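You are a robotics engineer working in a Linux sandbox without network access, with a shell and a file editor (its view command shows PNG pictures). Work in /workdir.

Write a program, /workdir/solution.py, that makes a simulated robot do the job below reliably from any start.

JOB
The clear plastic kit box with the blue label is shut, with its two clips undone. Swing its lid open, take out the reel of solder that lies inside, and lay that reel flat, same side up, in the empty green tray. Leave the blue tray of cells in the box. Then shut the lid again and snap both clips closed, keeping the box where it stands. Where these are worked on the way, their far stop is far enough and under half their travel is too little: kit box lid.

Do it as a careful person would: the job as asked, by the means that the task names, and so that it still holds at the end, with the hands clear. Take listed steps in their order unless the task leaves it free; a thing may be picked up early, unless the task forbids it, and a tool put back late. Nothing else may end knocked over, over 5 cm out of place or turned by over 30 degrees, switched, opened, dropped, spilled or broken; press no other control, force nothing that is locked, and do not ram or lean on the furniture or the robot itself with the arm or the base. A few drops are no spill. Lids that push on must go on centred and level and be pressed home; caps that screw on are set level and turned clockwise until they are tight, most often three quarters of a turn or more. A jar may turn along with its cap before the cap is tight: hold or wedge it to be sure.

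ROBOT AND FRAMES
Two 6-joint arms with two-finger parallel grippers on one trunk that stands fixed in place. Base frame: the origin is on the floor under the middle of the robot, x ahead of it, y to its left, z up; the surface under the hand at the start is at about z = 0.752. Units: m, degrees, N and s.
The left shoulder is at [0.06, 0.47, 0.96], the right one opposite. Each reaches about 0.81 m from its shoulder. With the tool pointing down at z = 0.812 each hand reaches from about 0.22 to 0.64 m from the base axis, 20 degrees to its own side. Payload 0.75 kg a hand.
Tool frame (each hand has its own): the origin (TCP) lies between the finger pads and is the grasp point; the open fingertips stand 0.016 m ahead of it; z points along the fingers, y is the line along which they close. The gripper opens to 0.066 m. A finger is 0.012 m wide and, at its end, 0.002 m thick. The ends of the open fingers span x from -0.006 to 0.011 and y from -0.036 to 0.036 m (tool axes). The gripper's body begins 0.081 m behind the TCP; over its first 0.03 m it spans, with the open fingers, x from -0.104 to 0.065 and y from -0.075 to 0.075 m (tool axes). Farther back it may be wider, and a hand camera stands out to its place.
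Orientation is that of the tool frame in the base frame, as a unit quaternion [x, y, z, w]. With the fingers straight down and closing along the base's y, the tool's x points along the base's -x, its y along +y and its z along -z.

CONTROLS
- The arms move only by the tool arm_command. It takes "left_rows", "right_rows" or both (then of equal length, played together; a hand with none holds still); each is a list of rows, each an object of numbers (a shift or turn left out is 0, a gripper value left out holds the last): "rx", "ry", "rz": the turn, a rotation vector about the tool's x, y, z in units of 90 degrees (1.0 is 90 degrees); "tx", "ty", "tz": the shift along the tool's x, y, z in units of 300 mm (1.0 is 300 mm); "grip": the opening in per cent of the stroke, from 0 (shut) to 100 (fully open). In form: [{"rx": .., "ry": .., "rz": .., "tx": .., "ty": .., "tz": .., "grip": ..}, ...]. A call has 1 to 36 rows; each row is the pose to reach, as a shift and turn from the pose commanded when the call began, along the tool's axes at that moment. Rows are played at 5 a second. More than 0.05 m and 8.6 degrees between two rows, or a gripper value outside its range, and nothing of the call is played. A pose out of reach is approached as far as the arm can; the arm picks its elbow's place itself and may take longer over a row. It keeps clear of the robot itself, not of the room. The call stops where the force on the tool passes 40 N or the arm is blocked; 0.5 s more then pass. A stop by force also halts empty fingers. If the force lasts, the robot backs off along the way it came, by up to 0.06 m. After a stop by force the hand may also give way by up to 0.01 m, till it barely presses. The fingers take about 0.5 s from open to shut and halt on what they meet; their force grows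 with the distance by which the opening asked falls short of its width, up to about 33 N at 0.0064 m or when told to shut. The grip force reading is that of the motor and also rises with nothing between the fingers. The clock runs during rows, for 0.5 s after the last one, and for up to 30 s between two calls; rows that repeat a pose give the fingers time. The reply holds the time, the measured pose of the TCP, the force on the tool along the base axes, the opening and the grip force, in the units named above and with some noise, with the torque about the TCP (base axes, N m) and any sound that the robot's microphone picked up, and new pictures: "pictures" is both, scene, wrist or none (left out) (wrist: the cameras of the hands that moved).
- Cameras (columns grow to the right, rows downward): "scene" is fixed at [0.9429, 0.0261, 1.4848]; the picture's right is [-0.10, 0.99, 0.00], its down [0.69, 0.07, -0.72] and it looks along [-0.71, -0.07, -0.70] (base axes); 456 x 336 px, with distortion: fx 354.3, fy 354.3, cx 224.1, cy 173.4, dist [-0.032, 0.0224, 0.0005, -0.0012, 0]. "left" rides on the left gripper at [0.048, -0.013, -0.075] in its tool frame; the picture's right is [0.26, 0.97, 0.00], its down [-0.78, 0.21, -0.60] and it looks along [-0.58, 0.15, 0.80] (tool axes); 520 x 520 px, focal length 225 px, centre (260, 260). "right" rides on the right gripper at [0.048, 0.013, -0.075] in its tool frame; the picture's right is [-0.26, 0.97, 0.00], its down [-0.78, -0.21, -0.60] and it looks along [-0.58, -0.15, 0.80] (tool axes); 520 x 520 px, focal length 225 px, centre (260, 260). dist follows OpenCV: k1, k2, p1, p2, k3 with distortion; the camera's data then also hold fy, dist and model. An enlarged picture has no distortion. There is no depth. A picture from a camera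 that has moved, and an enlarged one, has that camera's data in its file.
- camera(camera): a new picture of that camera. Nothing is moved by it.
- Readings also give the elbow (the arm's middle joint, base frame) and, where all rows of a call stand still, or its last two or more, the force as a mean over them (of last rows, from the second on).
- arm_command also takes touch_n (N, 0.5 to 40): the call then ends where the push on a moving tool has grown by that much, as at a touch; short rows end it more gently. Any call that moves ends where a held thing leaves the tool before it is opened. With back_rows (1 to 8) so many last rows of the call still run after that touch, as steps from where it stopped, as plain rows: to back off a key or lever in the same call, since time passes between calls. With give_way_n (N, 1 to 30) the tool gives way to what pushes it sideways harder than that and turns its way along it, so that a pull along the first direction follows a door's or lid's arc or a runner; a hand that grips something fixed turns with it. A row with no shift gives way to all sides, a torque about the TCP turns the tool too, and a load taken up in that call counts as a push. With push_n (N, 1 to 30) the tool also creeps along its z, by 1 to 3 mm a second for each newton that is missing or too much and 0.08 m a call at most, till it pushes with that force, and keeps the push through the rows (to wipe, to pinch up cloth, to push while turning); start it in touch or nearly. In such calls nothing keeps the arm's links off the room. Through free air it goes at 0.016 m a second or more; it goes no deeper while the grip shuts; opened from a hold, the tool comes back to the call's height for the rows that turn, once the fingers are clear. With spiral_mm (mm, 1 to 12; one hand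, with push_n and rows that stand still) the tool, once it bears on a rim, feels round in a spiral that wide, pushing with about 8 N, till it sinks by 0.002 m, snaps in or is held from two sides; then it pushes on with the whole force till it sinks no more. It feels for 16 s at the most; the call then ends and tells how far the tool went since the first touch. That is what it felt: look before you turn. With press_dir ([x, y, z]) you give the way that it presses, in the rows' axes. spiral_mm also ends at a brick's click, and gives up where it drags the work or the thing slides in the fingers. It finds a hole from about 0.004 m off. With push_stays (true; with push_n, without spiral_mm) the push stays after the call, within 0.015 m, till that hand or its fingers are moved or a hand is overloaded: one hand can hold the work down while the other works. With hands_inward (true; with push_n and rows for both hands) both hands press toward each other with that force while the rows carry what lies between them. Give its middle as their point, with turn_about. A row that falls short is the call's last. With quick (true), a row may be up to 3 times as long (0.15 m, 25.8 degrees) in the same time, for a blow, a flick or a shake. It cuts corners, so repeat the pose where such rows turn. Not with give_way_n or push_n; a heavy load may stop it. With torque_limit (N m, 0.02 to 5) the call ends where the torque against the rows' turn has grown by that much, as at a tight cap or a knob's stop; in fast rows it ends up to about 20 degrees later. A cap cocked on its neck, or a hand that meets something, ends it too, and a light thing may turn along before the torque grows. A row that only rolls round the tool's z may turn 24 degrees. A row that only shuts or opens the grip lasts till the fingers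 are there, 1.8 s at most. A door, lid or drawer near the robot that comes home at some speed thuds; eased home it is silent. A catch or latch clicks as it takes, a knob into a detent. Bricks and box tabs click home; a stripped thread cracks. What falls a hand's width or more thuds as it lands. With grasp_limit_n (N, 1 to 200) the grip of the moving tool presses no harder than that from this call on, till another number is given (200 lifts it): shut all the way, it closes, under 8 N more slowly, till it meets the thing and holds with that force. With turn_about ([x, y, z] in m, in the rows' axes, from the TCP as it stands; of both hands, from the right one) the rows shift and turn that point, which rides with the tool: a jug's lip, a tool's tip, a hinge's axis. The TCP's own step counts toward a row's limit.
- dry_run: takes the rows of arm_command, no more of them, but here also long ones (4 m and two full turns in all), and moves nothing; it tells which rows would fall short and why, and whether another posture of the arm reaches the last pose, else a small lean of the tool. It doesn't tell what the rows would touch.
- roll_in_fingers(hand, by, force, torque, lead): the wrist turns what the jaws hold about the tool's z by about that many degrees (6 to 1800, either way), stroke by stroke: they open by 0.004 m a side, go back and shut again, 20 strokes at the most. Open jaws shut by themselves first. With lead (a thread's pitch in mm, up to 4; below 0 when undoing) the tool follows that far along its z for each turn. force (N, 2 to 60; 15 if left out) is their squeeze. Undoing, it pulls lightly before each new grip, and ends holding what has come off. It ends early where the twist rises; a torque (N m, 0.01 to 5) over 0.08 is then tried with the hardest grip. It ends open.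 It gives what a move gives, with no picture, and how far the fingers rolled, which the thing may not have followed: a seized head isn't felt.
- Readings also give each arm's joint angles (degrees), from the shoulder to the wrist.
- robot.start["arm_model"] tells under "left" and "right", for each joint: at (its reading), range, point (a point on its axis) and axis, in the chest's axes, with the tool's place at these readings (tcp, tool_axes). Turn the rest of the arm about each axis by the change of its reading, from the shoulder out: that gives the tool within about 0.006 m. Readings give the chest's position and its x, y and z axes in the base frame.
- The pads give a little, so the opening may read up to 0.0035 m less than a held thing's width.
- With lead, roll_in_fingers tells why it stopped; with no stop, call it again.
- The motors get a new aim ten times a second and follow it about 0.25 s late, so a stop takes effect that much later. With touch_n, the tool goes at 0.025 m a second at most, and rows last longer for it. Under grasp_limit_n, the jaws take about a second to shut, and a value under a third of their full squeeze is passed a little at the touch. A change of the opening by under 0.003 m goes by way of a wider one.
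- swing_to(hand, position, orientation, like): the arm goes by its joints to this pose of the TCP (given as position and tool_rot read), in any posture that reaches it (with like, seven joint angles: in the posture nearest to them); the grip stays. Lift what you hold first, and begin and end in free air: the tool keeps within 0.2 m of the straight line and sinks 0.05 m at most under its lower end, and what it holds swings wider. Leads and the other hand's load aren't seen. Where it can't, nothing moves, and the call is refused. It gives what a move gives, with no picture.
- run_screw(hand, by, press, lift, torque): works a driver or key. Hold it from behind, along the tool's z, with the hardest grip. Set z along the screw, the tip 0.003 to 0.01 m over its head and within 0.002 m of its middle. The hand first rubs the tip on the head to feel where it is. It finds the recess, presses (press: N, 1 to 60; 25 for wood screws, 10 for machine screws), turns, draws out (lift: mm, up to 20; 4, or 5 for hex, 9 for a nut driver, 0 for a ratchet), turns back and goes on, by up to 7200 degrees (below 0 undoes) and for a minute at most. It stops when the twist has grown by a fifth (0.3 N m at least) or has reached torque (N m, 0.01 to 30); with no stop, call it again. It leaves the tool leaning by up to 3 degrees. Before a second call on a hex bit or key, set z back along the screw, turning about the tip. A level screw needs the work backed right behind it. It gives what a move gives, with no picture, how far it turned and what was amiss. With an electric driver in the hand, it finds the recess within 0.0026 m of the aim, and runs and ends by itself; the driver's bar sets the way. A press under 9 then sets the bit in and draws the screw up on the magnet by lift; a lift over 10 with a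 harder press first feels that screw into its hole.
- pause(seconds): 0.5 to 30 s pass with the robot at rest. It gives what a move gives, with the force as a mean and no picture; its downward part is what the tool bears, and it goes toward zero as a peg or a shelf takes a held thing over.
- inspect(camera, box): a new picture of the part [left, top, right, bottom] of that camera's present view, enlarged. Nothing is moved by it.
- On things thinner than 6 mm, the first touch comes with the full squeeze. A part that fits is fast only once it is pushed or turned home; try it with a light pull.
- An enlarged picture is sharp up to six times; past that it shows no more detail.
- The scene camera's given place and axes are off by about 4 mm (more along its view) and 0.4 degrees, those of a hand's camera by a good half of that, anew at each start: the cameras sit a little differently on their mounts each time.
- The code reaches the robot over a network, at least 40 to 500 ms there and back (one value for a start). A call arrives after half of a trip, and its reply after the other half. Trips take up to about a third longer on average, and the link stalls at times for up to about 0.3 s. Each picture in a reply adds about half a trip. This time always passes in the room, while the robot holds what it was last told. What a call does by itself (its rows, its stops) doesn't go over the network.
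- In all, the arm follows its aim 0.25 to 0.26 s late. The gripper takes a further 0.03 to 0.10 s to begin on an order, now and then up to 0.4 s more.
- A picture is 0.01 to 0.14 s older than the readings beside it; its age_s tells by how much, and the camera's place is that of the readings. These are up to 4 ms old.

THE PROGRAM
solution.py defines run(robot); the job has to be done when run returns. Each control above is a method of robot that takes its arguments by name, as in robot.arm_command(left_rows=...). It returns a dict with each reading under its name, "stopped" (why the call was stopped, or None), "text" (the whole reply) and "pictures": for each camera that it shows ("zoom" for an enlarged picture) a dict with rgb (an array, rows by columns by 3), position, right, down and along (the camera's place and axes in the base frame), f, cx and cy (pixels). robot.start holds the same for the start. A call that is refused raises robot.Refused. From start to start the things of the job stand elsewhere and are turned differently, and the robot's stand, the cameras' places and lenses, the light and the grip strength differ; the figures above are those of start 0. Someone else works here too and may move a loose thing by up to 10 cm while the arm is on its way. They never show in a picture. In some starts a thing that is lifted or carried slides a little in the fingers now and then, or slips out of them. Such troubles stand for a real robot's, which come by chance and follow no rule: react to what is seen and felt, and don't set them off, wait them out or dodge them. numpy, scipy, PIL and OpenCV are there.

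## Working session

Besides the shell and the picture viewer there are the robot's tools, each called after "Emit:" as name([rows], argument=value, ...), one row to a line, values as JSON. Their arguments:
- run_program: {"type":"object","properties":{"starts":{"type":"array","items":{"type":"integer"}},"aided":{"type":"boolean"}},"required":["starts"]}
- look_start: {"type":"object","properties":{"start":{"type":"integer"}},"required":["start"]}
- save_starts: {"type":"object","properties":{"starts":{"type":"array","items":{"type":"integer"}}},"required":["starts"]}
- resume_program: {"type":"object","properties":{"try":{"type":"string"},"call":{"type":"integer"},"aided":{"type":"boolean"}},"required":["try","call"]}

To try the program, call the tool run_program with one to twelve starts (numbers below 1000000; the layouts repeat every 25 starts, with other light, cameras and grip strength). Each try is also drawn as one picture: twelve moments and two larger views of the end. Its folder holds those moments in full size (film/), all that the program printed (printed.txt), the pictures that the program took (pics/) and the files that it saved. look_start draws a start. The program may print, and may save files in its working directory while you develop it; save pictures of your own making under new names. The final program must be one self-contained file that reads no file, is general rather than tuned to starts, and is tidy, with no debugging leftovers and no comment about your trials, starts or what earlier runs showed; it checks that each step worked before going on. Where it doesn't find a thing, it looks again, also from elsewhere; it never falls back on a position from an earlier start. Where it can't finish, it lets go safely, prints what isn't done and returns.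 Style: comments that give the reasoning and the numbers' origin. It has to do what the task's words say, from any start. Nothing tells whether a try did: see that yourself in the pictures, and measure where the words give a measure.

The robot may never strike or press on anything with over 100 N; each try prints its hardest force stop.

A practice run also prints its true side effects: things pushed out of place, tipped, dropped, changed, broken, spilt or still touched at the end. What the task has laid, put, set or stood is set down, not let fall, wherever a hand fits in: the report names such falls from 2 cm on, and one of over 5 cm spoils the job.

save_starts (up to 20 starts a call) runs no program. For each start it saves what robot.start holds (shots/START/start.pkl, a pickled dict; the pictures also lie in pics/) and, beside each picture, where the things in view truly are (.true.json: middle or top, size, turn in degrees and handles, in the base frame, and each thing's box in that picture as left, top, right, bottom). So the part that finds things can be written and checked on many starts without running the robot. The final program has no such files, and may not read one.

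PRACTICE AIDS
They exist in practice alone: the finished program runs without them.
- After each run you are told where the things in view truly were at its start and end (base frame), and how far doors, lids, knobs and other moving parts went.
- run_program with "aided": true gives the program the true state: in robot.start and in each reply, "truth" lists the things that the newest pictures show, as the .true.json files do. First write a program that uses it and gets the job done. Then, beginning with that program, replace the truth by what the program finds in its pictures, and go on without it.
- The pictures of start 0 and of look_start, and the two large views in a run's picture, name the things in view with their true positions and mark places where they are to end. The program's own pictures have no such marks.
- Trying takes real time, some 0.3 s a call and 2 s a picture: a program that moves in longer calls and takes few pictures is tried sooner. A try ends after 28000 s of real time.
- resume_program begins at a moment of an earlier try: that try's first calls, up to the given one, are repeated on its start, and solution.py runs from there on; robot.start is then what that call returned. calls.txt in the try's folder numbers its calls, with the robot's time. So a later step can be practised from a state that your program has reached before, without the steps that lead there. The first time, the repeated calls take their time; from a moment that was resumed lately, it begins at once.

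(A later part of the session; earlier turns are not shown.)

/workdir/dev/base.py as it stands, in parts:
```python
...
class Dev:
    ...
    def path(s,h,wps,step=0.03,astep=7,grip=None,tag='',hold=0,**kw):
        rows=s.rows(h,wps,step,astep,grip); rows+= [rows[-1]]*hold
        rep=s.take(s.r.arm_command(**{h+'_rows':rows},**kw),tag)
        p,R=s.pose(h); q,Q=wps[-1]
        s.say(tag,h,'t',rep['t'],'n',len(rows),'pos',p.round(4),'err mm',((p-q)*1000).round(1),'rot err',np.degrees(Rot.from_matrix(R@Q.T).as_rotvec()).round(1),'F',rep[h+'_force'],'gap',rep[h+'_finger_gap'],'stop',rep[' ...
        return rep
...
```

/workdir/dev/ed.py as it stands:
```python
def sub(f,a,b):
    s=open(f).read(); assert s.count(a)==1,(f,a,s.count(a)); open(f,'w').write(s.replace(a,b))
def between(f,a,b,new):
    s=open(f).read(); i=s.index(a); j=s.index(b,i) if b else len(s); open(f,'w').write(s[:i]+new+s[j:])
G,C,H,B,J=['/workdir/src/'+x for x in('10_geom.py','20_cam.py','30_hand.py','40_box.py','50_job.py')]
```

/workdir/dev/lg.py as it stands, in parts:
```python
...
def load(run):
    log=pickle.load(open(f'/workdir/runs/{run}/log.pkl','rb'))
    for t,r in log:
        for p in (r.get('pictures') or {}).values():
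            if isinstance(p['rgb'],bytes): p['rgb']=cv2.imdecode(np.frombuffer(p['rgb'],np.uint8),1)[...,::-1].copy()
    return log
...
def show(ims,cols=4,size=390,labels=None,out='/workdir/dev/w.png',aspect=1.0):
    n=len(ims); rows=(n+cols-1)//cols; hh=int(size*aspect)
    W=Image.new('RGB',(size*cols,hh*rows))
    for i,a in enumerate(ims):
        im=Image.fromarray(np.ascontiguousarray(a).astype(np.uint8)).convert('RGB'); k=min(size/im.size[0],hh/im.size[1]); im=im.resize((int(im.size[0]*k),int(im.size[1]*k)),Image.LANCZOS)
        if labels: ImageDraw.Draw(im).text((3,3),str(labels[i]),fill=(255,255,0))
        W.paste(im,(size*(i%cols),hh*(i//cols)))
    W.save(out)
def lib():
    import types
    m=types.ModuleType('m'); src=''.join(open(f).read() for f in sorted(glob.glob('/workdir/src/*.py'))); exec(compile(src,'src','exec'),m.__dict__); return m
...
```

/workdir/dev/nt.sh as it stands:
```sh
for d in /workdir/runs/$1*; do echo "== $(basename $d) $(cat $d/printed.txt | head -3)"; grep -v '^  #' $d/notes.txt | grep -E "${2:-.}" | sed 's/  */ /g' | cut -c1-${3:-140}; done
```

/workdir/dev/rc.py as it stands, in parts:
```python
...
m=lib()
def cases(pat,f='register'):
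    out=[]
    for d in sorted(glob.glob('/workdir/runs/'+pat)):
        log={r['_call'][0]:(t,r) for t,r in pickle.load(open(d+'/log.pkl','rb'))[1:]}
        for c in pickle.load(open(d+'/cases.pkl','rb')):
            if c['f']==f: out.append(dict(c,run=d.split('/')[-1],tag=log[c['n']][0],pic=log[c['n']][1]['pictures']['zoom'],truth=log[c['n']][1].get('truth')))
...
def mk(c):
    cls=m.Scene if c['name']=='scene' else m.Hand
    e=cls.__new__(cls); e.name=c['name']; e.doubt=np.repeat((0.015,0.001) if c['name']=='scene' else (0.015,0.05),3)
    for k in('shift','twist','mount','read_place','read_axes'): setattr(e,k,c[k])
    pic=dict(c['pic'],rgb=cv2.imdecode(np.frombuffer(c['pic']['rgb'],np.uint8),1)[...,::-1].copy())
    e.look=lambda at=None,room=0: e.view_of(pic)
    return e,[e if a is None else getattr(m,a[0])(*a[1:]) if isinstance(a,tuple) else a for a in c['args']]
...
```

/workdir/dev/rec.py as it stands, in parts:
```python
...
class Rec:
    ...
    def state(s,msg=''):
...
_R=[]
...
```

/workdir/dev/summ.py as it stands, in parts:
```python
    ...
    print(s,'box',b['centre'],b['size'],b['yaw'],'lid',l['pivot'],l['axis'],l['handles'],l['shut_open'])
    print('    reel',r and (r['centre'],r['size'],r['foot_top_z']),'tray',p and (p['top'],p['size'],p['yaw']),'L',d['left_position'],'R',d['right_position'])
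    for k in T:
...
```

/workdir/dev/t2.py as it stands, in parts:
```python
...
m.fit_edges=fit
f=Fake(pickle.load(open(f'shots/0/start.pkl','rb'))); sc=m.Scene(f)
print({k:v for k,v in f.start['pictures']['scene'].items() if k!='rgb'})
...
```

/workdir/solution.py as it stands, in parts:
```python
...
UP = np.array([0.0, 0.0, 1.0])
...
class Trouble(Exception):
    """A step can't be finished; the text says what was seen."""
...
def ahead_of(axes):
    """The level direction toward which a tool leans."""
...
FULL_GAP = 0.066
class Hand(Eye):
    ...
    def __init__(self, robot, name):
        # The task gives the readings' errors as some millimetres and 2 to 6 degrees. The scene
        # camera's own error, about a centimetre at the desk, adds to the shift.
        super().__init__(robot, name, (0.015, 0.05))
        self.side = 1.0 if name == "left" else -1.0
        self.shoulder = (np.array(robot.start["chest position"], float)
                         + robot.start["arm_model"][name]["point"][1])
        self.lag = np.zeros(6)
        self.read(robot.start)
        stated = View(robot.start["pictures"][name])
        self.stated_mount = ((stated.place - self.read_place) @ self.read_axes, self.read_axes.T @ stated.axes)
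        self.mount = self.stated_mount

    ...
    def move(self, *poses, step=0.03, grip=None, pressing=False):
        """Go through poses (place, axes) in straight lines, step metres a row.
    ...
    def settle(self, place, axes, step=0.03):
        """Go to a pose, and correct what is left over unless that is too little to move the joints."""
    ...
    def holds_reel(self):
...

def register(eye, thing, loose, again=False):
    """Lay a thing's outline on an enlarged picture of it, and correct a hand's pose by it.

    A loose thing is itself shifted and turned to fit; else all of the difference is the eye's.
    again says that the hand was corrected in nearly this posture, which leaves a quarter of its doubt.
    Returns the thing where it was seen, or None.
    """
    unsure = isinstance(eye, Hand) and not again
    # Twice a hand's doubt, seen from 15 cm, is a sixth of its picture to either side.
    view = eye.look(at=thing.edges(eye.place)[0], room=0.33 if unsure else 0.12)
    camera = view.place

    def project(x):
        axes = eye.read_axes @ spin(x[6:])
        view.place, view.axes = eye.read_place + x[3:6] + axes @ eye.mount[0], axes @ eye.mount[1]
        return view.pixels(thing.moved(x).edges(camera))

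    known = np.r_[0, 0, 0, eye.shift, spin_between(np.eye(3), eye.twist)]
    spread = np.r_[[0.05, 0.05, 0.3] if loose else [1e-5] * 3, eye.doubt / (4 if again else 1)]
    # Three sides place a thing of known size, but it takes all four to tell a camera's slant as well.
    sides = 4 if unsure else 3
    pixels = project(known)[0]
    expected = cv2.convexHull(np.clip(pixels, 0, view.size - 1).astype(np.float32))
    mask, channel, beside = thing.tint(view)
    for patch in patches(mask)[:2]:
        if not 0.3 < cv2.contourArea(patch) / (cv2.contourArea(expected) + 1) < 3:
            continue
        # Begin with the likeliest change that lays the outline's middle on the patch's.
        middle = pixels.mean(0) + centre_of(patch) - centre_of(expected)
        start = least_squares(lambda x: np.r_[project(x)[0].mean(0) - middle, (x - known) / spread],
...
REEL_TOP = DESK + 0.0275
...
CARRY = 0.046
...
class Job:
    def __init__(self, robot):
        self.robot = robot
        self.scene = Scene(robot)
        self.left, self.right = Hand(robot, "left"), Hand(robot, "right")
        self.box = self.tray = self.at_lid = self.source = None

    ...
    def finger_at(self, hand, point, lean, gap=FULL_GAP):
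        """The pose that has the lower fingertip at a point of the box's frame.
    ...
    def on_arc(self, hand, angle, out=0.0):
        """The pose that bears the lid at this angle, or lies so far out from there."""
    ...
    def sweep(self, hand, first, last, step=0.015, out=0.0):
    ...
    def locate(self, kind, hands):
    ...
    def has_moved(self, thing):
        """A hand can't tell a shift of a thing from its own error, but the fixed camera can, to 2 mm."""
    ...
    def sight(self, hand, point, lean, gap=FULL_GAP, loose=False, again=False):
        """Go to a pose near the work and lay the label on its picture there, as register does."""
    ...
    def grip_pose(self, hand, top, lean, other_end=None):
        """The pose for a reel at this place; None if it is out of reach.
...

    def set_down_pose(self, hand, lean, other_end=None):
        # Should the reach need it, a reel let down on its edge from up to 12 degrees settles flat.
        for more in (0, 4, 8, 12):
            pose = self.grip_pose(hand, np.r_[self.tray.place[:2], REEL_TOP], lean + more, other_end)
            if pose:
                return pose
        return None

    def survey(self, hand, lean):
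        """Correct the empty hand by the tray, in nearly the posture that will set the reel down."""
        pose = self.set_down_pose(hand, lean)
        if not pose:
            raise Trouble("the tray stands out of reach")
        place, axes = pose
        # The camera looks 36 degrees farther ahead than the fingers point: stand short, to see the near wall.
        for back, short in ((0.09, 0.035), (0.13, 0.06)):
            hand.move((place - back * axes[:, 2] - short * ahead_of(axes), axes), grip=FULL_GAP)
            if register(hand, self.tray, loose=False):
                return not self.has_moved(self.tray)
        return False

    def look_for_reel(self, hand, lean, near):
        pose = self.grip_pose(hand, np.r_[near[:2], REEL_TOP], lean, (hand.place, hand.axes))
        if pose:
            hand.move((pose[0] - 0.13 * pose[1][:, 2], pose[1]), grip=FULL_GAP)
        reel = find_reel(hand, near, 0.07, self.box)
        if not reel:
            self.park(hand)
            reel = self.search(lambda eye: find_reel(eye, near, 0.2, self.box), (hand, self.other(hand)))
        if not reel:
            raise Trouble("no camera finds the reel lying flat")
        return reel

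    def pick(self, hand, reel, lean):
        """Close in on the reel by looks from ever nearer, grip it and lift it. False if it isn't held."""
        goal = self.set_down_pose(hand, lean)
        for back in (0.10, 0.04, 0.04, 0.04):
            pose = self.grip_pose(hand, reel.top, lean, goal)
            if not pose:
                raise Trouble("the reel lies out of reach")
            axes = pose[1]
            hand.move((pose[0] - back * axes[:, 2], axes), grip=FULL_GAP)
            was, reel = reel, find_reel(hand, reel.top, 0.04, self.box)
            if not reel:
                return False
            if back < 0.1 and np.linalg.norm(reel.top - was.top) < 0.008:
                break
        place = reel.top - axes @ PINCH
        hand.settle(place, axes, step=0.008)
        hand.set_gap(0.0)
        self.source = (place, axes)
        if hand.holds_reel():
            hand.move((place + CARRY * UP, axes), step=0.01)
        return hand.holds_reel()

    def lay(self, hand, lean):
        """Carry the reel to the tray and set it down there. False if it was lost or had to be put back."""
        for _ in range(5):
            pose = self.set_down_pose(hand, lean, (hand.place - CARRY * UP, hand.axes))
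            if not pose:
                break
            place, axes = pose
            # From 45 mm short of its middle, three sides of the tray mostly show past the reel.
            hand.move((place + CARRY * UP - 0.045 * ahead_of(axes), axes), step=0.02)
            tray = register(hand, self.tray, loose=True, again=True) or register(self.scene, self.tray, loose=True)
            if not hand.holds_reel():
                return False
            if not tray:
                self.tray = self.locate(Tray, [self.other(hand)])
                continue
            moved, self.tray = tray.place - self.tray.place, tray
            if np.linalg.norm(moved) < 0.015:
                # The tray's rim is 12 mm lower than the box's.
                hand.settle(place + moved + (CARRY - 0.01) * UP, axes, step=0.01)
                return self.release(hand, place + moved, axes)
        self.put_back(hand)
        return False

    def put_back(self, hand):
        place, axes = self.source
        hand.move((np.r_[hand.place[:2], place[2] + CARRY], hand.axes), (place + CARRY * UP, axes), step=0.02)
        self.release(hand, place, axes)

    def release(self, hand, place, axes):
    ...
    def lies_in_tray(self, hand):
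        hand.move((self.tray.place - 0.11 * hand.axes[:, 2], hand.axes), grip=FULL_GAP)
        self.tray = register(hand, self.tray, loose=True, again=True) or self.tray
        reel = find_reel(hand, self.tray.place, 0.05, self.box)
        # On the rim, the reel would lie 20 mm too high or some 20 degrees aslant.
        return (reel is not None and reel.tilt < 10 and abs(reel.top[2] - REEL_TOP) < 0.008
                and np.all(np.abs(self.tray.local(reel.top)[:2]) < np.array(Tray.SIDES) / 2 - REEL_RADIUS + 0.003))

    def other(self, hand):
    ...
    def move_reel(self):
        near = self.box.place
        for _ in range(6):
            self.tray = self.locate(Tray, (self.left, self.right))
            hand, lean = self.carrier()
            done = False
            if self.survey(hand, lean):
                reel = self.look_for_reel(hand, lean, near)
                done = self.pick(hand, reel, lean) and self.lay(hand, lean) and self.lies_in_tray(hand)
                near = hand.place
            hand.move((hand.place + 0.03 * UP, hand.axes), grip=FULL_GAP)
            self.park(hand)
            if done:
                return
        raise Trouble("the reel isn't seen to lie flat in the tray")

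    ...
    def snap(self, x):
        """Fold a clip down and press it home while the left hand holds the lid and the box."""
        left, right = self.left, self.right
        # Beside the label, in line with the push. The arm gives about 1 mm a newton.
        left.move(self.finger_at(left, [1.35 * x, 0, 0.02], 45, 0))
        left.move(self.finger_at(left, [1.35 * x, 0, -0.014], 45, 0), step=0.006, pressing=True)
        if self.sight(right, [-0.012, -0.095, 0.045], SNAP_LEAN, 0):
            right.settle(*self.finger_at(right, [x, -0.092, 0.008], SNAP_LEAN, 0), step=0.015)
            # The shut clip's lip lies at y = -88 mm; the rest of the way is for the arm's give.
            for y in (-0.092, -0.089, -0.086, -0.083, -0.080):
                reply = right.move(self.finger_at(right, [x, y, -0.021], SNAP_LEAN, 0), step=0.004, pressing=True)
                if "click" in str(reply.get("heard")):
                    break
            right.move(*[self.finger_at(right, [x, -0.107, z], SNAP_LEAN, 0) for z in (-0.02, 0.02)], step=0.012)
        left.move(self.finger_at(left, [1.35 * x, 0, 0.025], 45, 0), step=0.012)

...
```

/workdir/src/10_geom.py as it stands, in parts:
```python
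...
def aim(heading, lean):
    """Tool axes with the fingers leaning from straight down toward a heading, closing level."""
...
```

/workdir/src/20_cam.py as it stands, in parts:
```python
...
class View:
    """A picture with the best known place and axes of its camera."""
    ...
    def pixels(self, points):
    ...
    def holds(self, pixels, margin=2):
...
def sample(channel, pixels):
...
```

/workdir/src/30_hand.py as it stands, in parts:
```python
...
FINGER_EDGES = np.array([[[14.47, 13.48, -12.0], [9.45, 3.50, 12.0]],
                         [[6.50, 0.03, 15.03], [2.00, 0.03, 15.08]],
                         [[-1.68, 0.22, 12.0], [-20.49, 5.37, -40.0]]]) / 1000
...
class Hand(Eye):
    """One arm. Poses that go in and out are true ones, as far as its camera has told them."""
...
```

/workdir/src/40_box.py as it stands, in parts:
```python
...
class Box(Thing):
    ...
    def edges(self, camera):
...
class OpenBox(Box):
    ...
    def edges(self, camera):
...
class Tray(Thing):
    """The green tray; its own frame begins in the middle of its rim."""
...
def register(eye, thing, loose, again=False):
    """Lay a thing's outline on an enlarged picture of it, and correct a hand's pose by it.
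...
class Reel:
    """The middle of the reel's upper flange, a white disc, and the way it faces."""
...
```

```bash
cd /workdir; sh dev/nt.sh 018_start20 'register' 120 | sed -n 1,16p; sh dev/nt.sh 018 'None|UNDONE|^!' 110 | grep -v click | head -60; for s in 11 4 10; do echo $s; python3 dev/tr.py 018_start$s; done; python3 dev/rc.py '018*'
```

```text
== 018_start20 Stopped: the reel isn't seen to lie flat in the tray. Not done: lay the reel in the tray, shut the lid, snap the clips.
> 2 register scene -> Box [0.3268 0.0903] 0.0
> 9 register l[[-16.3 -34.8 -7.5] [-1.5 9.3 -2.3]] -> Box [0.3268 0.0903] 0.0
> 12 register r[[ 3.8 -13.7 -3.6] [ 0.3 1.2 -0.3]] -> Box [0.3268 0.0903] 0.0
> 13 register scene -> Box [0.3268 0.0903] 0.0
> 17 register r[[ 2.8 -14. -1.6] [ 0.3 1.3 -0.2]] -> Box [0.3268 0.0903] 0.0
> 30 register scene -> OpenBox [0.3281 0.0897] 0.3
> 33 register scene -> Tray [0.6632 0.1081] -28.7
> 36 register l[[-16.3 -34.8 -7.5] [-1.5 9.3 -2.3]] -> None
> 39 register l[[-16.3 -34.8 -7.5] [-1.5 9.3 -2.3]] -> None
> 43 register scene -> Tray [0.6632 0.108 ] -28.8
> 46 register l[[-16.3 -34.8 -7.5] [-1.5 9.3 -2.3]] -> None
> 49 register l[[-16.3 -34.8 -7.5] [-1.5 9.3 -2.3]] -> None
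> 53 register scene -> Tray [0.6632 0.1081] -28.7
> 56 register l[[-16.3 -34.8 -7.5] [-1.5 9.3 -2.3]] -> None
> 59 register l[[-16.3 -34.8 -7.5] [-1.5 9.3 -2.3]] -> None
== 018_start10 
> 31 open_lid -> None
> 79 shut_lid -> None
UNDONE TEST [-0.047 0.047]
> 99 snap -> None
> 112 snap -> None
== 018_start11 
> 29 open_lid -> None
> 52 register l[[-1.4 10. 11.8] [-0.6 -0.2 3.5]] -> None
> 77 shut_lid -> None
UNDONE TEST [-0.047 0.047]
> 97 snap -> None
> 109 snap -> None
== 018_start20 Stopped: the reel isn't seen to lie flat in the tray. Not done: lay the reel in the tray, shut the lid, snap the clips.
> 30 open_lid -> None
> 36 register l[[-16.3 -34.8 -7.5] [-1.5 9.3 -2.3]] -> None
> 39 register l[[-16.3 -34.8 -7.5] [-1.5 9.3 -2.3]] -> None
> 46 register l[[-16.3 -34.8 -7.5] [-1.5 9.3 -2.3]] -> None
> 49 register l[[-16.3 -34.8 -7.5] [-1.5 9.3 -2.3]] -> None
> 56 register l[[-16.3 -34.8 -7.5] [-1.5 9.3 -2.3]] -> None
> 59 register l[[-16.3 -34.8 -7.5] [-1.5 9.3 -2.3]] -> None
> 66 register l[[-16.3 -34.8 -7.5] [-1.5 9.3 -2.3]] -> None
> 69 register l[[-16.3 -34.8 -7.5] [-1.5 9.3 -2.3]] -> None
> 76 register l[[-16.3 -34.8 -7.5] [-1.5 9.3 -2.3]] -> None
> 79 register l[[-16.3 -34.8 -7.5] [-1.5 9.3 -2.3]] -> None
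> 86 register l[[-16.3 -34.8 -7.5] [-1.5 9.3 -2.3]] -> None
> 89 register l[[-16.3 -34.8 -7.5] [-1.5 9.3 -2.3]] -> None
== 018_start4 
> 31 open_lid -> None
> 54 register l[[ 2.5 12.6 1.4] [ 5.3 -1.9 -4.6]] -> None
> 64 register l[[ 2.5 12.6 1.4] [ 5.3 -1.9 -4.6]] -> None
> 80 shut_lid -> None
UNDONE TEST [-0.047 0.047]
> 102 snap -> None
> 116 snap -> None
== 018_start6 
> 30 open_lid -> None
> 77 shut_lid -> None
UNDONE TEST [-0.047 0.047]
> 97 snap -> None
> 107 snap -> None
== 018_start7 
> 29 open_lid -> None
> 76 shut_lid -> None
UNDONE TEST [-0.047 0.047]
> 98 snap -> None
> 108 snap -> None
11
56 move_reel/lay/release/set_gap [('parts tray', (0.557, 0.149, 0.754, 159.0)), ('parts tray', (0.557, 0.149, 0.764, 159.0))]
57 move_reel/lay/release/move [('parts tray', (0.555, 0.149, 0.754, 159.0)), ('parts tray', (0.555, 0.149, 0.764, 159.0))]
90 _sc2/snap_clips/snap/move [('clear kit b', (0.326, 0.105, 0.769, 1.0))]
105 _sc2/snap_clips/snap/move [('clear kit b', (0.328, 0.104, 0.77, 1.0))]
111 _sc2/snap_clips/park/move [('clear kit b', (0.328, 0.107, 0.769, 2.0))]
4
93 _sc2/snap_clips/snap/move [('clear kit b', (0.327, 0.103, 0.769, 1.0))]
106 _sc2/snap_clips/snap/sight/move [('clear kit b', (0.328, 0.101, 0.769, 1.0))]
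116 _sc2/snap_clips/snap/move [('clear kit b', (0.33, 0.1, 0.769, 1.0))]
10
26 open_lid/lower_lid/sweep/move [('clear kit b', (0.375, 0.005, 0.769, 0.0))]
92 _sc2/snap_clips/snap/move [('clear kit b', (0.376, 0.003, 0.769, 0.0))]
110 _sc2/snap_clips/snap/move [('clear kit b', (0.377, 0.005, 0.769, 1.0))]
018_start11 52 left move_reel/lay/register/look/look None [0.12 0.08 0.62 1.  ] [ 0.   0.1  0.  -0.   0.  -0.6  0.3  1.  -0.2]
018_start20 36 left ove_reel/survey/register/look/look None [0.88 0.92 0.71 0.5 ] [-0.   0.   0.   1.4 -0.2  1.3 -0.9 -4.   1.8]
018_start20 39 left ove_reel/survey/register/look/look None [0.92 0.58 0.71 0.75] [-0.   0.   0.   1.3 -0.5  1.7 -1.  -4.   1.9]
018_start4 54 left move_reel/lay/register/look/look None [0.25 0.08 0.04 1.  ] [ 0.   0.1 -0.1  0.  -0.   0.3  0.6  0.6 -0.2]
018_start4 64 left el/lies_in_tray/register/look/look None [0.92 1.   1.   1.  ] [ 0.   0.2 -0.1  0.  -0.  -1.  -4.   2.9  1.7]
```

View /workdir/dev/w.png

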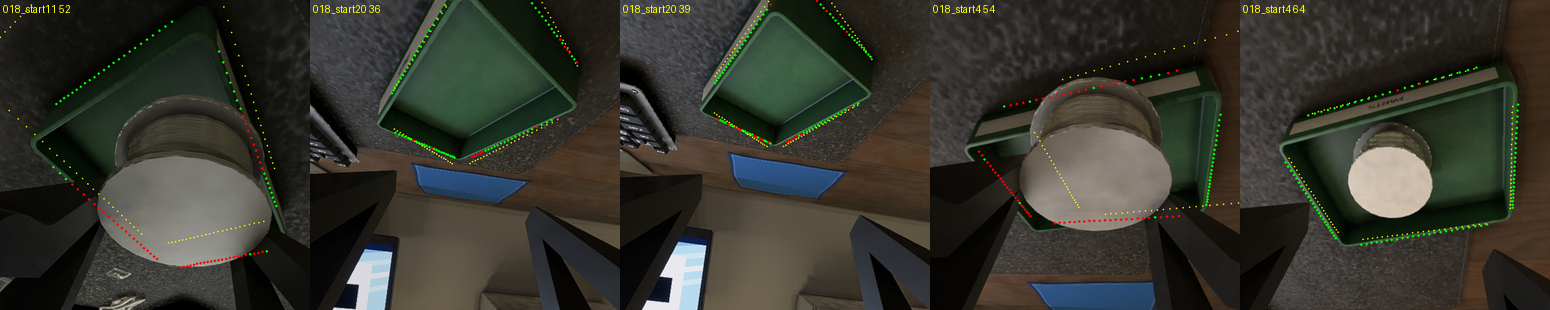

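```bash
cd /workdir; cat > dev/x4.py <<'EOF'
import sys; sys.path.insert(0,'/workdir/dev')
from rc import *
from scipy.spatial.transform import Rotation as R
import re
for d in sorted(glob.glob('/workdir/runs/01[78]*')):
    run=d.split('/')[-1]; log={r['_call'][0]:(t,r) for t,r in pickle.load(open(d+'/log.pkl','rb'))[1:]}
    C=cases(run); print(run); k=0
    for c in C:
        if c['name']=='scene' or 'move_reel' not in c['tag'] or 'locate' in c['tag']: continue
        k+=1
        if k>4: break
        e,a=mk(c); s0=e.shift.copy(); c2=dict(c,kw=dict(loose=False)); c2['args']=c['args'][:2]
        fe=m.fit_edges; X=[]
        def spy(project,start,spread,st,steady=None):
            x,h=fe(project,start,spread,st,steady); X.append((x,h)); return x,h
        if k==1: tray=a[1]
        m.fit_edges=spy; m.register(e,tray,False); m.fit_edges=fe
        if X:
            x,h=X[0]; print('  ',c['n'],c['tag'].split('/')[1][:6].ljust(6),c['name'][0],np.round(log[c['n']][1][c['name']+'_joint angles']).astype(int)[[0,1,3,4,5,6]],'shift',(1000*x[3:6]).round(),'tw',np.degrees(x[6:]).round(1),h.reshape(4,-1).mean(1).round(1))
EOF
python3 dev/x4.py
```

```text
017_start11Traceback (most recent call last):
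  File "/workdir/dev/x4.py", line 19, in <module>
    x,h=X[0]; print('  ',c['n'],c['tag'].split('/')[1][:6].ljust(6),c['name'][0],np.round(log[c['n']][1][c['name']+'_joint angles']).astype(int)[[0,1,3,4,5,6]],'shift',(1000*x[3:6]).round(),'tw',np.degrees(x[6:]).round(1),h.reshape(4,-1).mean(1).round(1))
                                                                                          ~~~~~~~~~~~~~~^^^^^^^^^^^^^^^^^^^^^^^^^^^
KeyError: 'left_joint angles'
```

```bash
cd /workdir; sed -i "s/log\[c\['n'\]\]\[1\]\[c\['name'\]+'_joint angles'\]/log[c['n']-1][1][c['name']+'_joint angles']/" dev/x4.py; python3 dev/x4.py
```

```text
017_start11
   34 survey l [ 26  39  72  17  53 -40] shift [-6.  1. 10.] tw [-3.5  0.6  4.2] [1.  0.2 1.  0.8]
   50 lay    l [ 25  42  76  20  48 -44] shift [-2. 10.  8.] tw [ 0.2 -1.2  3.4] [0.2 0.2 0.2 0.9]
   79 lay    l [ 25  44  72  19  50 -43] shift [-4.  7. 12.] tw [-2.9 -0.1  3.9] [0.3 0.  0.3 0.7]
   110 lay    l [ 25  44  72  19  50 -44] shift [-3.  7.  9.] tw [-1.2 -0.8  3.6] [0.6 0.2 0.  0.8]
017_start18
   34 survey l [41 45 72 -9 22 14] shift [-4. -4. -2.] tw [0.7 0.6 3. ] [0.8 0.4 0.8 0.7]
   52 lay    l [41 50 65 -6 25 11] shift [-4. -4. -2.] tw [0.3 0.8 2.9] [0.9 0.1 0.3 0.8]
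   61 lies_i l [42 40 77 -9 23 14] shift [-4. -3. -2.] tw [0.7 0.7 2.8] [0.9 0.4 0.9 0.8]
017_start2
   35 survey l [ 26  44  69  30  40 -53] shift [3. 1. 0.] tw [ 0.8  0.8 -0.1] [1.  0.8 1.  0.8]
   51 lay    l [ 28  46  70  28  35 -46] shift [ 2. -3. -2.] tw [0.2 1.5 0.1] [0.5 0.  1.  0.8]
   59 lies_i l [ 27  40  74  27  38 -46] shift [2. 1. 0.] tw [0.4 0.7 0.2] [0.9 0.8 1.  0.9]
017_start20
017_start6
   34 survey r [ 32  45  72  26  23 -36] shift [-11.   8.  -2.] tw [ 0.8  0.3 -1.7] [1. 1. 1. 0.]
   37 survey r [ 31  35  82  29  24 -38] shift [-10.   8.  -2.] tw [ 0.7  0.4 -1.6] [1. 1. 1. 0.]
   44 survey r [ 32  44  72  27  23 -36] shift [-11.   8.  -1.] tw [ 0.7  0.3 -1.6] [1. 1. 1. 0.]
   47 survey r [ 31  35  82  28  25 -37] shift [-10.   8.  -2.] tw [ 0.8  0.4 -1.7] [1. 1. 1. 0.]
018_start10
   37 survey r [ 35  38  85  37  24 -52] shift [-9. -4. -6.] tw [-0.8 -0.3 -4.1] [0.8 1.  0.9 0.4]
   54 lay    r [42 46 70  4 25 -1] shift [-6. -6. -5.] tw [-0.5  1.1 -3.4] [0.8 1.  0.  0.9]
   63 lies_i r [42 38 79  2 22  0] shift [-5. -5. -5.] tw [ 0.   1.5 -3.5] [0.9 1.  1.  0.9]
018_start11
   35 survey l [ 24  34  82  19  50 -45] shift [-2. 10. 12.] tw [-0.6 -0.2  3.5] [0.9 0.9 1.  1. ]
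   52 lay    l [ 26  41  78  20  46 -48] shift [-2.  7. 10.] tw [-0.3  0.6  3.4] [0.1 0.1 0.5 1. ]
   61 lies_i l [ 26  38  72  17  55 -44] shift [ 4. 12. 11.] tw [-1.7 -0.4  3. ] [1.  0.3 1.  0.9]
018_start20
   36 survey l [ 40  42  80 -62  32  84] shift [  5. -38.  12.] tw [-4.  -2.   2.7] [0.9 0.9 0.7 0.5]
   39 survey l [ 44  32  92 -64  34  90] shift [  4. -42.  17.] tw [-4.4 -2.3  3. ] [0.9 0.6 0.7 0.8]
   46 survey l [ 40  42  80 -62  32  85] shift [  5. -38.  12.] tw [-3.9 -2.1  2.7] [0.9 0.8 0.7 0.8]
   49 survey l [ 44  32  92 -64  34  90] shift [  3. -44.  17.] tw [-4.6 -2.4  3. ] [0.9 0.8 0.8 0.8]
018_start4
   37 survey l [ 27  32  84   1  44 -12] shift [ 2. 13.  1.] tw [ 5.2 -1.9 -4.6] [1.  0.9 0.5 0.9]
   54 lay    l [ 32  43  72 -12  47  15] shift [-12.  -2.  14.] tw [ 2.  -3.9 -3.7] [0.3 0.1 0.  1. ]
   64 lies_i l [ 32  38  71 -12  53  15] shift [ 1.  2. -2.] tw [ 1.9  0.4 -4.4] [1. 1. 1. 1.]
018_start6
   36 survey r [ 31  38  84  37  19 -48] shift [-12.   8.  -3.] tw [ 0.8  0.  -1.8] [1.  0.7 1.  0.9]
   53 lay    r [ 33  48  68  21  26 -27] shift [-35.  16.  -0.] tw [ 18.5 -10.1  -4.8] [0.  0.1 0.9 1. ]
   61 lies_i r [ 32  39  77  20  26 -26] shift [-11.   8.  -2.] tw [ 0.9 -0.1 -1.6] [1.  1.  1.  0.9]
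018_start7
   35 survey r [ 32  38  84  39  25 -52] shift [ 3. -7. -1.] tw [-0.   0.  -3.5] [1.  1.  0.8 0.8]
   52 lay    r [ 44  47  70 -28  27  45] shift [ 1. -5.  0.] tw [-0.7 -0.7 -3.6] [0.9 0.5 0.3 1. ]
   60 lies_i r [ 45  40  77 -27  29  43] shift [ 1. -5.  0.] tw [-0.8 -0.6 -3.7] [0.9 1.  1.  1. ]
```

```bash
cd /workdir; cat > dev/x5.py <<'EOF'
import sys; sys.path.insert(0,'/workdir/dev')
from lg import *
m=lib()
class R: pass
r=R(); r.start=pickle.load(open('shots/0/start.pkl','rb')); h=m.Hand(r,'left')
V=m.View(r.start['pictures']['left'])
def vis(lean,yaw,short,lat,up):
    axes=m.aim(0,lean); top=np.array([-short,lat,m.REEL_TOP+m.CARRY+up]); tcp=top-axes@m.PINCH
    V.place,V.axes=tcp+axes@h.mount[0],axes@h.mount[1]
    mask=np.zeros((520,520),np.uint8)
    rim=m.Reel(top).rim()[0]
    cv2.fillConvexPoly(mask,cv2.convexHull(V.pixels(np.r_[rim,rim-0.026*m.UP]).astype(np.int32)),1)
    for s in(-1,1):
        P=(m.FINGER_EDGES.reshape(-1,3)+[0,0.026,0])*[1,s,1]; P=np.r_[P,[[0.02,s*0.05,-0.04]]]
        cv2.fillConvexPoly(mask,cv2.convexHull(V.pixels(tcp+P@axes.T).astype(np.int32)),1)
    px=V.pixels(m.Tray((0,0),yaw).edges(V.place)[0]); ok=V.holds(px,8)&(m.sample(cv2.dilate(mask,np.ones((9,9))).astype(float),px)<0.5)
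    return np.sort(ok.reshape(4,-1).mean(1))[-3:]
for lean in(22,30,40):
  print('lean',lean)
  for lat,up in((0,0),(0.03,0),(0.06,0),(-0.03,0),(-0.06,0)):
    print('  lat',lat,end=' ')
    for short in(0,0.015,0.03,0.045,0.06):
        S=np.array([vis(lean,y,short,lat,up) for y in range(0,180,10)])
        print(f'| s{short}: {((S[:,0]>=0.3)&(S.mean(1)>=0.55)).mean():.2f} 2nd{S[:,1].min():.2f}',end=' ')
    print()
EOF
python3 dev/x5.py
```

```text
lean 22
  lat 0 | s0: 0.67 2nd0.46 | s0.015: 0.72 2nd0.46 | s0.03: 0.50 2nd0.46 | s0.045: 0.06 2nd0.25 | s0.06: 0.39 2nd0.17 
  lat 0.03 | s0: 0.22 2nd0.21 | s0.015: 0.39 2nd0.21 | s0.03: 0.17 2nd0.46 | s0.045: 0.06 2nd0.25 | s0.06: 0.17 2nd0.21 
  lat 0.06 | s0: 0.00 2nd0.29 | s0.015: 0.22 2nd0.12 | s0.03: 0.22 2nd0.33 | s0.045: 0.11 2nd0.46 | s0.06: 0.22 2nd0.25 
  lat -0.03 | s0: 0.78 2nd0.21 | s0.015: 0.61 2nd0.58 | s0.03: 0.33 2nd0.42 | s0.045: 0.06 2nd0.21 | s0.06: 0.22 2nd0.12 
  lat -0.06 | s0: 0.44 2nd0.29 | s0.015: 0.50 2nd0.50 | s0.03: 0.28 2nd0.46 | s0.045: 0.33 2nd0.25 | s0.06: 0.28 2nd0.25 
lean 30
  lat 0 | s0: 0.39 2nd0.42 | s0.015: 0.72 2nd0.46 | s0.03: 0.72 2nd0.58 | s0.045: 0.28 2nd0.38 | s0.06: 0.00 2nd0.17 
  lat 0.03 | s0: 0.17 2nd0.33 | s0.015: 0.50 2nd0.21 | s0.03: 0.28 2nd0.17 | s0.045: 0.11 2nd0.38 | s0.06: 0.00 2nd0.25 
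  lat 0.06 | s0: 0.11 2nd0.17 | s0.015: 0.11 2nd0.25 | s0.03: 0.33 2nd0.29 | s0.045: 0.44 2nd0.54 | s0.06: 0.22 2nd0.38 
  lat -0.03 | s0: 0.44 2nd0.29 | s0.015: 0.72 2nd0.21 | s0.03: 0.56 2nd0.50 | s0.045: 0.06 2nd0.33 | s0.06: 0.00 2nd0.17 
  lat -0.06 | s0: 0.33 2nd0.38 | s0.015: 0.67 2nd0.46 | s0.03: 0.56 2nd0.58 | s0.045: 0.17 2nd0.38 | s0.06: 0.00 2nd0.17 
lean 40
  lat 0 | s0: 0.06 2nd0.46 | s0.015: 0.44 2nd0.42 | s0.03: 0.72 2nd0.46 | s0.045: 0.61 2nd0.54 | s0.06: 0.39 2nd0.33 
  lat 0.03 | s0: 0.11 2nd0.38 | s0.015: 0.39 2nd0.33 | s0.03: 0.67 2nd0.17 | s0.045: 0.44 2nd0.38 | s0.06: 0.28 2nd0.42 
  lat 0.06 | s0: 0.33 2nd0.08 | s0.015: 0.28 2nd0.21 | s0.03: 0.33 2nd0.46 | s0.045: 0.61 2nd0.29 | s0.06: 0.61 2nd0.58 
  lat -0.03 | s0: 0.11 2nd0.33 | s0.015: 0.56 2nd0.25 | s0.03: 0.72 2nd0.71 | s0.045: 0.56 2nd0.50 | s0.06: 0.22 2nd0.33 
  lat -0.06 | s0: 0.22 2nd0.29 | s0.015: 0.50 2nd0.46 | s0.03: 0.78 2nd0.54 | s0.045: 0.56 2nd0.58 | s0.06: 0.28 2nd0.46 
```

```bash
cd /workdir; cat > dev/x6.py <<'EOF'
import sys; sys.path.insert(0,'/workdir/dev')
from lg import *
for run in sys.argv[1:]:
    log=pickle.load(open(f'/workdir/runs/{run}/log.pkl','rb')); print(run); prev=None
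    for t,r in log[1:]:
        b=[x for x in r.get('truth') or [] if x['name']=='clear kit box']
        if '/snap/' in t and r['_call'][1]=='arm_command':
            h='left' if 'left_rows' in r['_call'][2] else 'right'
            cl=[x.get('now') for x in r.get('truth') or [] if 'clip' in x['name']]
            print('  ',r['_call'][0],h[0],np.round(1000*np.array(r[h+'_position'])).astype(int),np.round(r[h+'_force']).astype(int),[(np.round(1000*np.array(x['centre'][:2])).astype(int),x['yaw']) for x in b],cl,'click' if r.get('heard') else '')
EOF
python3 dev/x6.py 018_start4 018_start11 | sed 's/array//g' | cut -c1-110
```

```text
018_start4
   92 l [256 122 821] [-5  8  6] [(([325, 109]), 0.0)] [80.0, 80.0] 
   93 l [259 110 802] [-9 14 25] [(([327, 103]), 1.0)] [80.0, 80.0] 
   94 r [314   7 858] [ -9 -13   1] [(([327, 103]), 1.0)] [80.0, 80.0] 
   97 r [283   5 819] [2 1 6] [(([328, 102]), 1.0)] [80.0, 80.0] 
   98 r [284   2 817] [ 7 14 -7] [(([328, 102]), 1.0)] [80.0, 80.0] 
   99 r [284   5 820] [-2  0 -8] [(([328, 102]), 1.0)] [80.0, 80.0] 
   100 r [285   3 792] [2 2 5] [(([328, 102]), 1.0)] [79.9, 0.2] click
   101 r [285 -12 831] [-1  1 -9] [(([328, 102]), 1.0)] [79.9, 0.1] 
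   102 l [256 116 826] [ 6 -8 -9] [(([328, 102]), 1.0)] [79.9, 0.0] 
   104 l [383 118 822] [-11   6   4] [(([328, 102]), 1.0)] [79.9, 0.0] 
   105 l [384 118 801] [-10  11  24] [(([328, 102]), 1.0)] [79.9, 0.0] 
   106 r [318   0 860] [-10 -11   1] [(([328, 101]), 1.0)] [79.9, 0.0] 
   109 r [381   4 820] [-12 -12   3] [(([329, 101]), 1.0)] [79.9, 0.0] 
   110 r [380  -1 817] [ 9 12 -7] [(([329, 101]), 1.0)] [79.9, 0.0] 
   111 r [381  -1 816] [12 12 -7] [(([329, 101]), 1.0)] [79.9, 0.0] 
   112 r [382   3 800] [-2 -3  8] [(([329, 101]), 1.0)] [39.3, 0.0] 
   113 r [384   6 799] [-12 -12   5] [(([329, 100]), 1.0)] [14.3, 0.0] 
   114 r [384   8 800] [-11 -14   5] [(([329, 100]), 1.0)] [-0.0, 0.0] click
   115 r [385 -13 835] [  5   4 -10] [(([329, 100]), 1.0)] [-0.0, 0.0] 
   116 l [383 118 827] [ 2 -2 -9] [(([330, 100]), 1.0)] [-0.0, 0.0] 
018_start11
   89 l [274 112 824] [-6  7  6] [(([326, 108]), 0.0)] [80.0, 80.0] 
   90 l [278  99 808] [-8  8 24] [(([326, 105]), 1.0)] [80.0, 80.0] 
   91 r [311   8 848] [ -8 -14   0] [(([326, 105]), 1.0)] [80.0, 80.0] 
   94 r [280   6 815] [4 4 5] [(([327, 105]), 1.0)] [80.0, 80.0] 
   95 r [278   5 784] [0 1 5] [(([327, 105]), 1.0)] [80.0, 0.1] click
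   96 r [282  -9 826] [ 0  1 -9] [(([327, 104]), 1.0)] [79.9, 0.1] 
   97 l [271 110 827] [  8  -9 -10] [(([327, 104]), 1.0)] [79.9, 0.1] 
   99 l [400 109 825] [-10   6   6] [(([327, 104]), 1.0)] [79.9, 0.1] 
   100 l [408 102 809] [-9  6 20] [(([327, 104]), 1.0)] [79.9, 0.0] 
   101 r [313   1 850] [ -9 -13   1] [(([327, 104]), 1.0)] [79.9, 0.0] 
   104 r [375   5 815] [-12 -14   4] [(([327, 104]), 1.0)] [79.9, 0.0] 
   105 r [376   3 786] [2 2 5] [(([328, 104]), 1.0)] [26.9, 0.0] 
   106 r [376   6 786] [-12 -16   3] [(([328, 104]), 1.0)] [21.8, 0.0] 
   107 r [377  10 786] [-12 -16   4] [(([328, 104]), 1.0)] [-0.0, 0.0] click
   108 r [376 -12 827] [-2  0 -8] [(([328, 103]), 1.0)] [-0.0, 0.0] 
   109 l [399 110 824] [11 -7 -9] [(([328, 103]), 1.0)] [-0.0, 0.0] 
```

```bash
cd /workdir; cat > dev/x7.py <<'EOF'
import sys; sys.path.insert(0,'/workdir/dev')
from lg import *
for d in sorted(glob.glob('/workdir/runs/'+sys.argv[1])):
    log=pickle.load(open(d+'/log.pkl','rb')); out=[]; L=[]
    for t,r in log[1:]:
        b=[x for x in r.get('truth') or [] if x['name']=='clear kit box']
        if '/snap/' in t and r['_call'][1]=='arm_command' and 'left_rows' in r['_call'][2] and b: L.append((np.array(r['left_position'])*1000,np.array(b[0]['centre'])*1000,r['left_force'][2]))
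    for i in range(1,len(L)-1):
        if L[i][0][2]<L[i-1][0][2]-5 and L[i][0][2]<L[i+1][0][2]-5:
            out.append(f"slide{(L[i][0]-L[i-1][0])[:2].round()} vs after{(L[i][0]-L[i+1][0])[:2].round()} F{L[i][2]:.0f} box{(L[i][1]-L[i-1][1])[:2].round()} then{(L[i+1][1]-L[i][1])[:2].round()}")
    if out: print(d[-11:],' | '.join(out).replace('. ',' ').replace('.]',']'))
EOF
python3 dev/x7.py '01[478]*'
```

```text
014_start17 slide[  6 -14] vs after[ 5 -8] F22 box[ 3 -4] then[ 1 -1] | slide[14 -8] vs after[ 6 -6] F19 box[ 1 -1] then[0 0]
/014_start3 slide[ 1 -7] vs after[ 4 -9] F12 box[ 0 -1] then[0 0] | slide[ 3 -3] vs after[ 5 -7] F12 box[0 0] then[1 0]
/014_start8 slide[ 4 -6] vs after[ 1 -8] F12 box[ 1 -3] then[0 0] | slide[ 5 -4] vs after[ 6 -6] F11 box[0 0] then[0 0]
017_start11 slide[  5 -11] vs after[  6 -11] F24 box[ 1 -1] then[ 0 -1] | slide[10 -5] vs after[10 -8] F21 box[0 0] then[ 2 -1]
017_start18 slide[  1 -12] vs after[ 1 -7] F13 box[-1  0] then[0 0] | slide[ 4 -0] vs after[ 3 -3] F12 box[1 0] then[0 0]
/017_start2 slide[ 6 -5] vs after[ 5 -6] F13 box[ 1 -1] then[0 0] | slide[ 1 -2] vs after[ 4 -5] F12 box[0 0] then[0 0]
018_start10 slide[ 4 -8] vs after[ 2 -7] F14 box[ 1 -2] then[0 0] | slide[ 1 -5] vs after[ 4 -6] F12 box[0 0] then[1 2]
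018_start11 slide[  4 -13] vs after[  7 -11] F24 box[ 0 -3] then[ 1 -1] | slide[ 8 -6] vs after[ 9 -8] F20 box[0 0] then[ 1 -1]
/018_start4 slide[  3 -13] vs after[ 3 -7] F25 box[ 2 -6] then[ 1 -1] | slide[1 1] vs after[1 0] F24 box[0 0] then[ 2 -2]
/018_start6 slide[  5 -11] vs after[ 8 -9] F16 box[ 1 -1] then[ 0 -1] | slide[ 4 -8] vs after[ 7 -9] F14 box[0 0] then[0 0]
/018_start7 slide[ 2 -5] vs after[ 5 -7] F12 box[ 0 -1] then[0 1] | slide[4 1] vs after[ 4 -3] F13 box[1 0] then[ 0 -1]
```

```bash
cd /workdir; cat > dev/x2.py <<'EOF'
import sys; sys.path.insert(0,'/workdir/dev')
from ed import *
sub(H,'(0.015, 0.05))','(0.015, 0.06))')
sub(B,'''def register(eye, thing, loose, again=False):''','''def register(eye, thing, loose, again=False, sides=3):''')
sub(B,'''    Returns the thing where it was seen, or None.''','''    So many sides of the thing must show. Returns the thing where it was seen, or None.''')
sub(B,'''    # Three sides place a thing of known size, but it takes all four to tell a camera's slant as well.
    sides = 4 if unsure else 3
    pixels''','''    if unsure:
        # The joints' play turns over from one posture to another, so an old twist says nothing here;
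        # and while three sides place a thing of known size, it takes all four to tell a slant.
        known[6:], sides = 0, 4
    pixels''')
between(J,'''    def set_down_pose(''','''    def look_for_reel''','''    def set_down_pose(self, hand, lean, other_end=None):
        # Should the reach need it, a reel let down on its edge from up to 12 degrees settles flat.
        for more in (0, 4, 8, 12):
            pose = self.grip_pose(hand, np.r_[self.tray.place[:2], REEL_TOP], lean + more, other_end)
            if pose:
                return pose
        return None

    def survey(self, hand, lean, near):
        """Choose the pose that will set the reel down, and correct the empty hand by the tray in that posture."""
        self.goal = self.set_down_pose(hand, lean)
        if not self.goal:
            raise Trouble("the tray stands out of reach")
        source = self.grip_pose(hand, np.r_[near[:2], REEL_TOP], lean, self.goal)
        place, axes = self.goal = self.set_down_pose(hand, lean, source) or self.goal
        # The camera looks 36 degrees farther ahead than the fingers point: stand short, to see the near wall.
        for back, short in ((0.09, 0.035), (0.13, 0.06)):
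            hand.move((place - back * axes[:, 2] - short * ahead_of(axes), axes), grip=FULL_GAP)
            if register(hand, self.tray, loose=False):
                return not self.has_moved(self.tray)
        return False

''')
sub(J,'''REEL_TOP], lean, (hand.place, hand.axes))''','''REEL_TOP], lean, self.goal)''')
sub(J,'''        goal = self.set_down_pose(hand, lean)
        for back in (0.10''','''        for back in (0.10''')
sub(J,'''reel.top, lean, goal)''','''reel.top, lean, self.goal)''')
sub(J,'''self.box = self.tray = self.at_lid = self.source = None''','''self.box = self.tray = self.at_lid = None
        self.source = self.goal = None      # the carrying hand's poses at the two ends of the reel's way''')
between(J,'''    def lay(''','''    def put_back''','''    def lay(self, hand, lean):
        """Carry the reel to the tray and set it down there. False if it was lost or had to be put back."""
        confirmed = False
        for _ in range(4):
            place, axes = self.goal
            # From 25 mm short of the tray's middle, two of its sides always show past the reel.
            hand.move((place + CARRY * UP - 0.025 * ahead_of(axes), axes), step=0.02)
            tray = register(hand, self.tray, loose=True, again=True, sides=2)
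            if not hand.holds_reel():
                return False
            off = tray.place - self.tray.place if tray else np.zeros(3)
            # More than 15 mm is hardly the hand's error, unless the fixed camera has just said so.
            if (confirmed or (tray and np.linalg.norm(off) < 0.015)) and not self.has_moved(self.tray):
                self.tray = tray or self.tray
                # The tray's rim is 12 mm lower than the box's.
                hand.settle(place + off + (CARRY - 0.01) * UP, axes, step=0.01)
                return self.release(hand, place + off, axes)
            # Go back, out of the fixed camera's way, and see where the tray stands now.
            hand.move((self.source[0] + CARRY * UP, self.source[1]), step=0.02)
            was, self.tray = self.tray, self.locate(Tray, [self.other(hand)])
            confirmed = np.linalg.norm(self.tray.place - was.place) < 0.008
            self.goal = self.set_down_pose(hand, lean, self.source)
            if not (self.goal and hand.holds_reel()):
                break
        self.put_back(hand)
        return False

''')
sub(J,'''if self.survey(hand, lean):''','''if self.survey(hand, lean, near):''')
sub(J,'''        self.tray = register(hand, self.tray, loose=True, again=True) or self.tray
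''','''        self.tray = register(hand, self.tray, loose=True) or self.tray
''')
between(J,'''        # Beside the label, in line''','''        if self.sight(right, [-0.012''','''        # Beside the label, in line with the push. The arm gives about 1 mm a newton upward and half
        # of that forward; the aim allows for both, or the fingertip would drag the box along.
        left.settle(*self.finger_at(left, [1.35 * x, 0, 0.016], 45, 0))
        left.move(self.finger_at(left, [1.35 * x - 0.003, 0.006, -0.013], 45, 0), step=0.006, pressing=True)
''')
sub('/workdir/dev/rc.py','(0.015,0.05)','(0.015,0.06)')
EOF
python3 dev/x2.py; cat > dev/hook2.py <<'EOF'
_ll=Job.lift_lid
def _ll2(self):
    Job.lift_lid=_ll
    right=self.right
    right.move(self.on_arc(right, -4), self.on_arc(right, 4), step=0.006)
    self.sweep(right, 4, 84)
    right.move(self.on_arc(right, 85, out=0.004), self.on_arc(right, 86, out=0.014), step=0.003)
    right.move(self.on_arc(right, 84, out=0.03), self.on_arc(right, 70, out=0.04))
    _R[0].state('UPRIGHT')
Job.lift_lid=_ll2
EOF
cat src/*.py dev/rec.py dev/hook2.py > solution.py; python3 -m pyflakes solution.py | head
```

```text
python3.13: No module named pyflakes
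```

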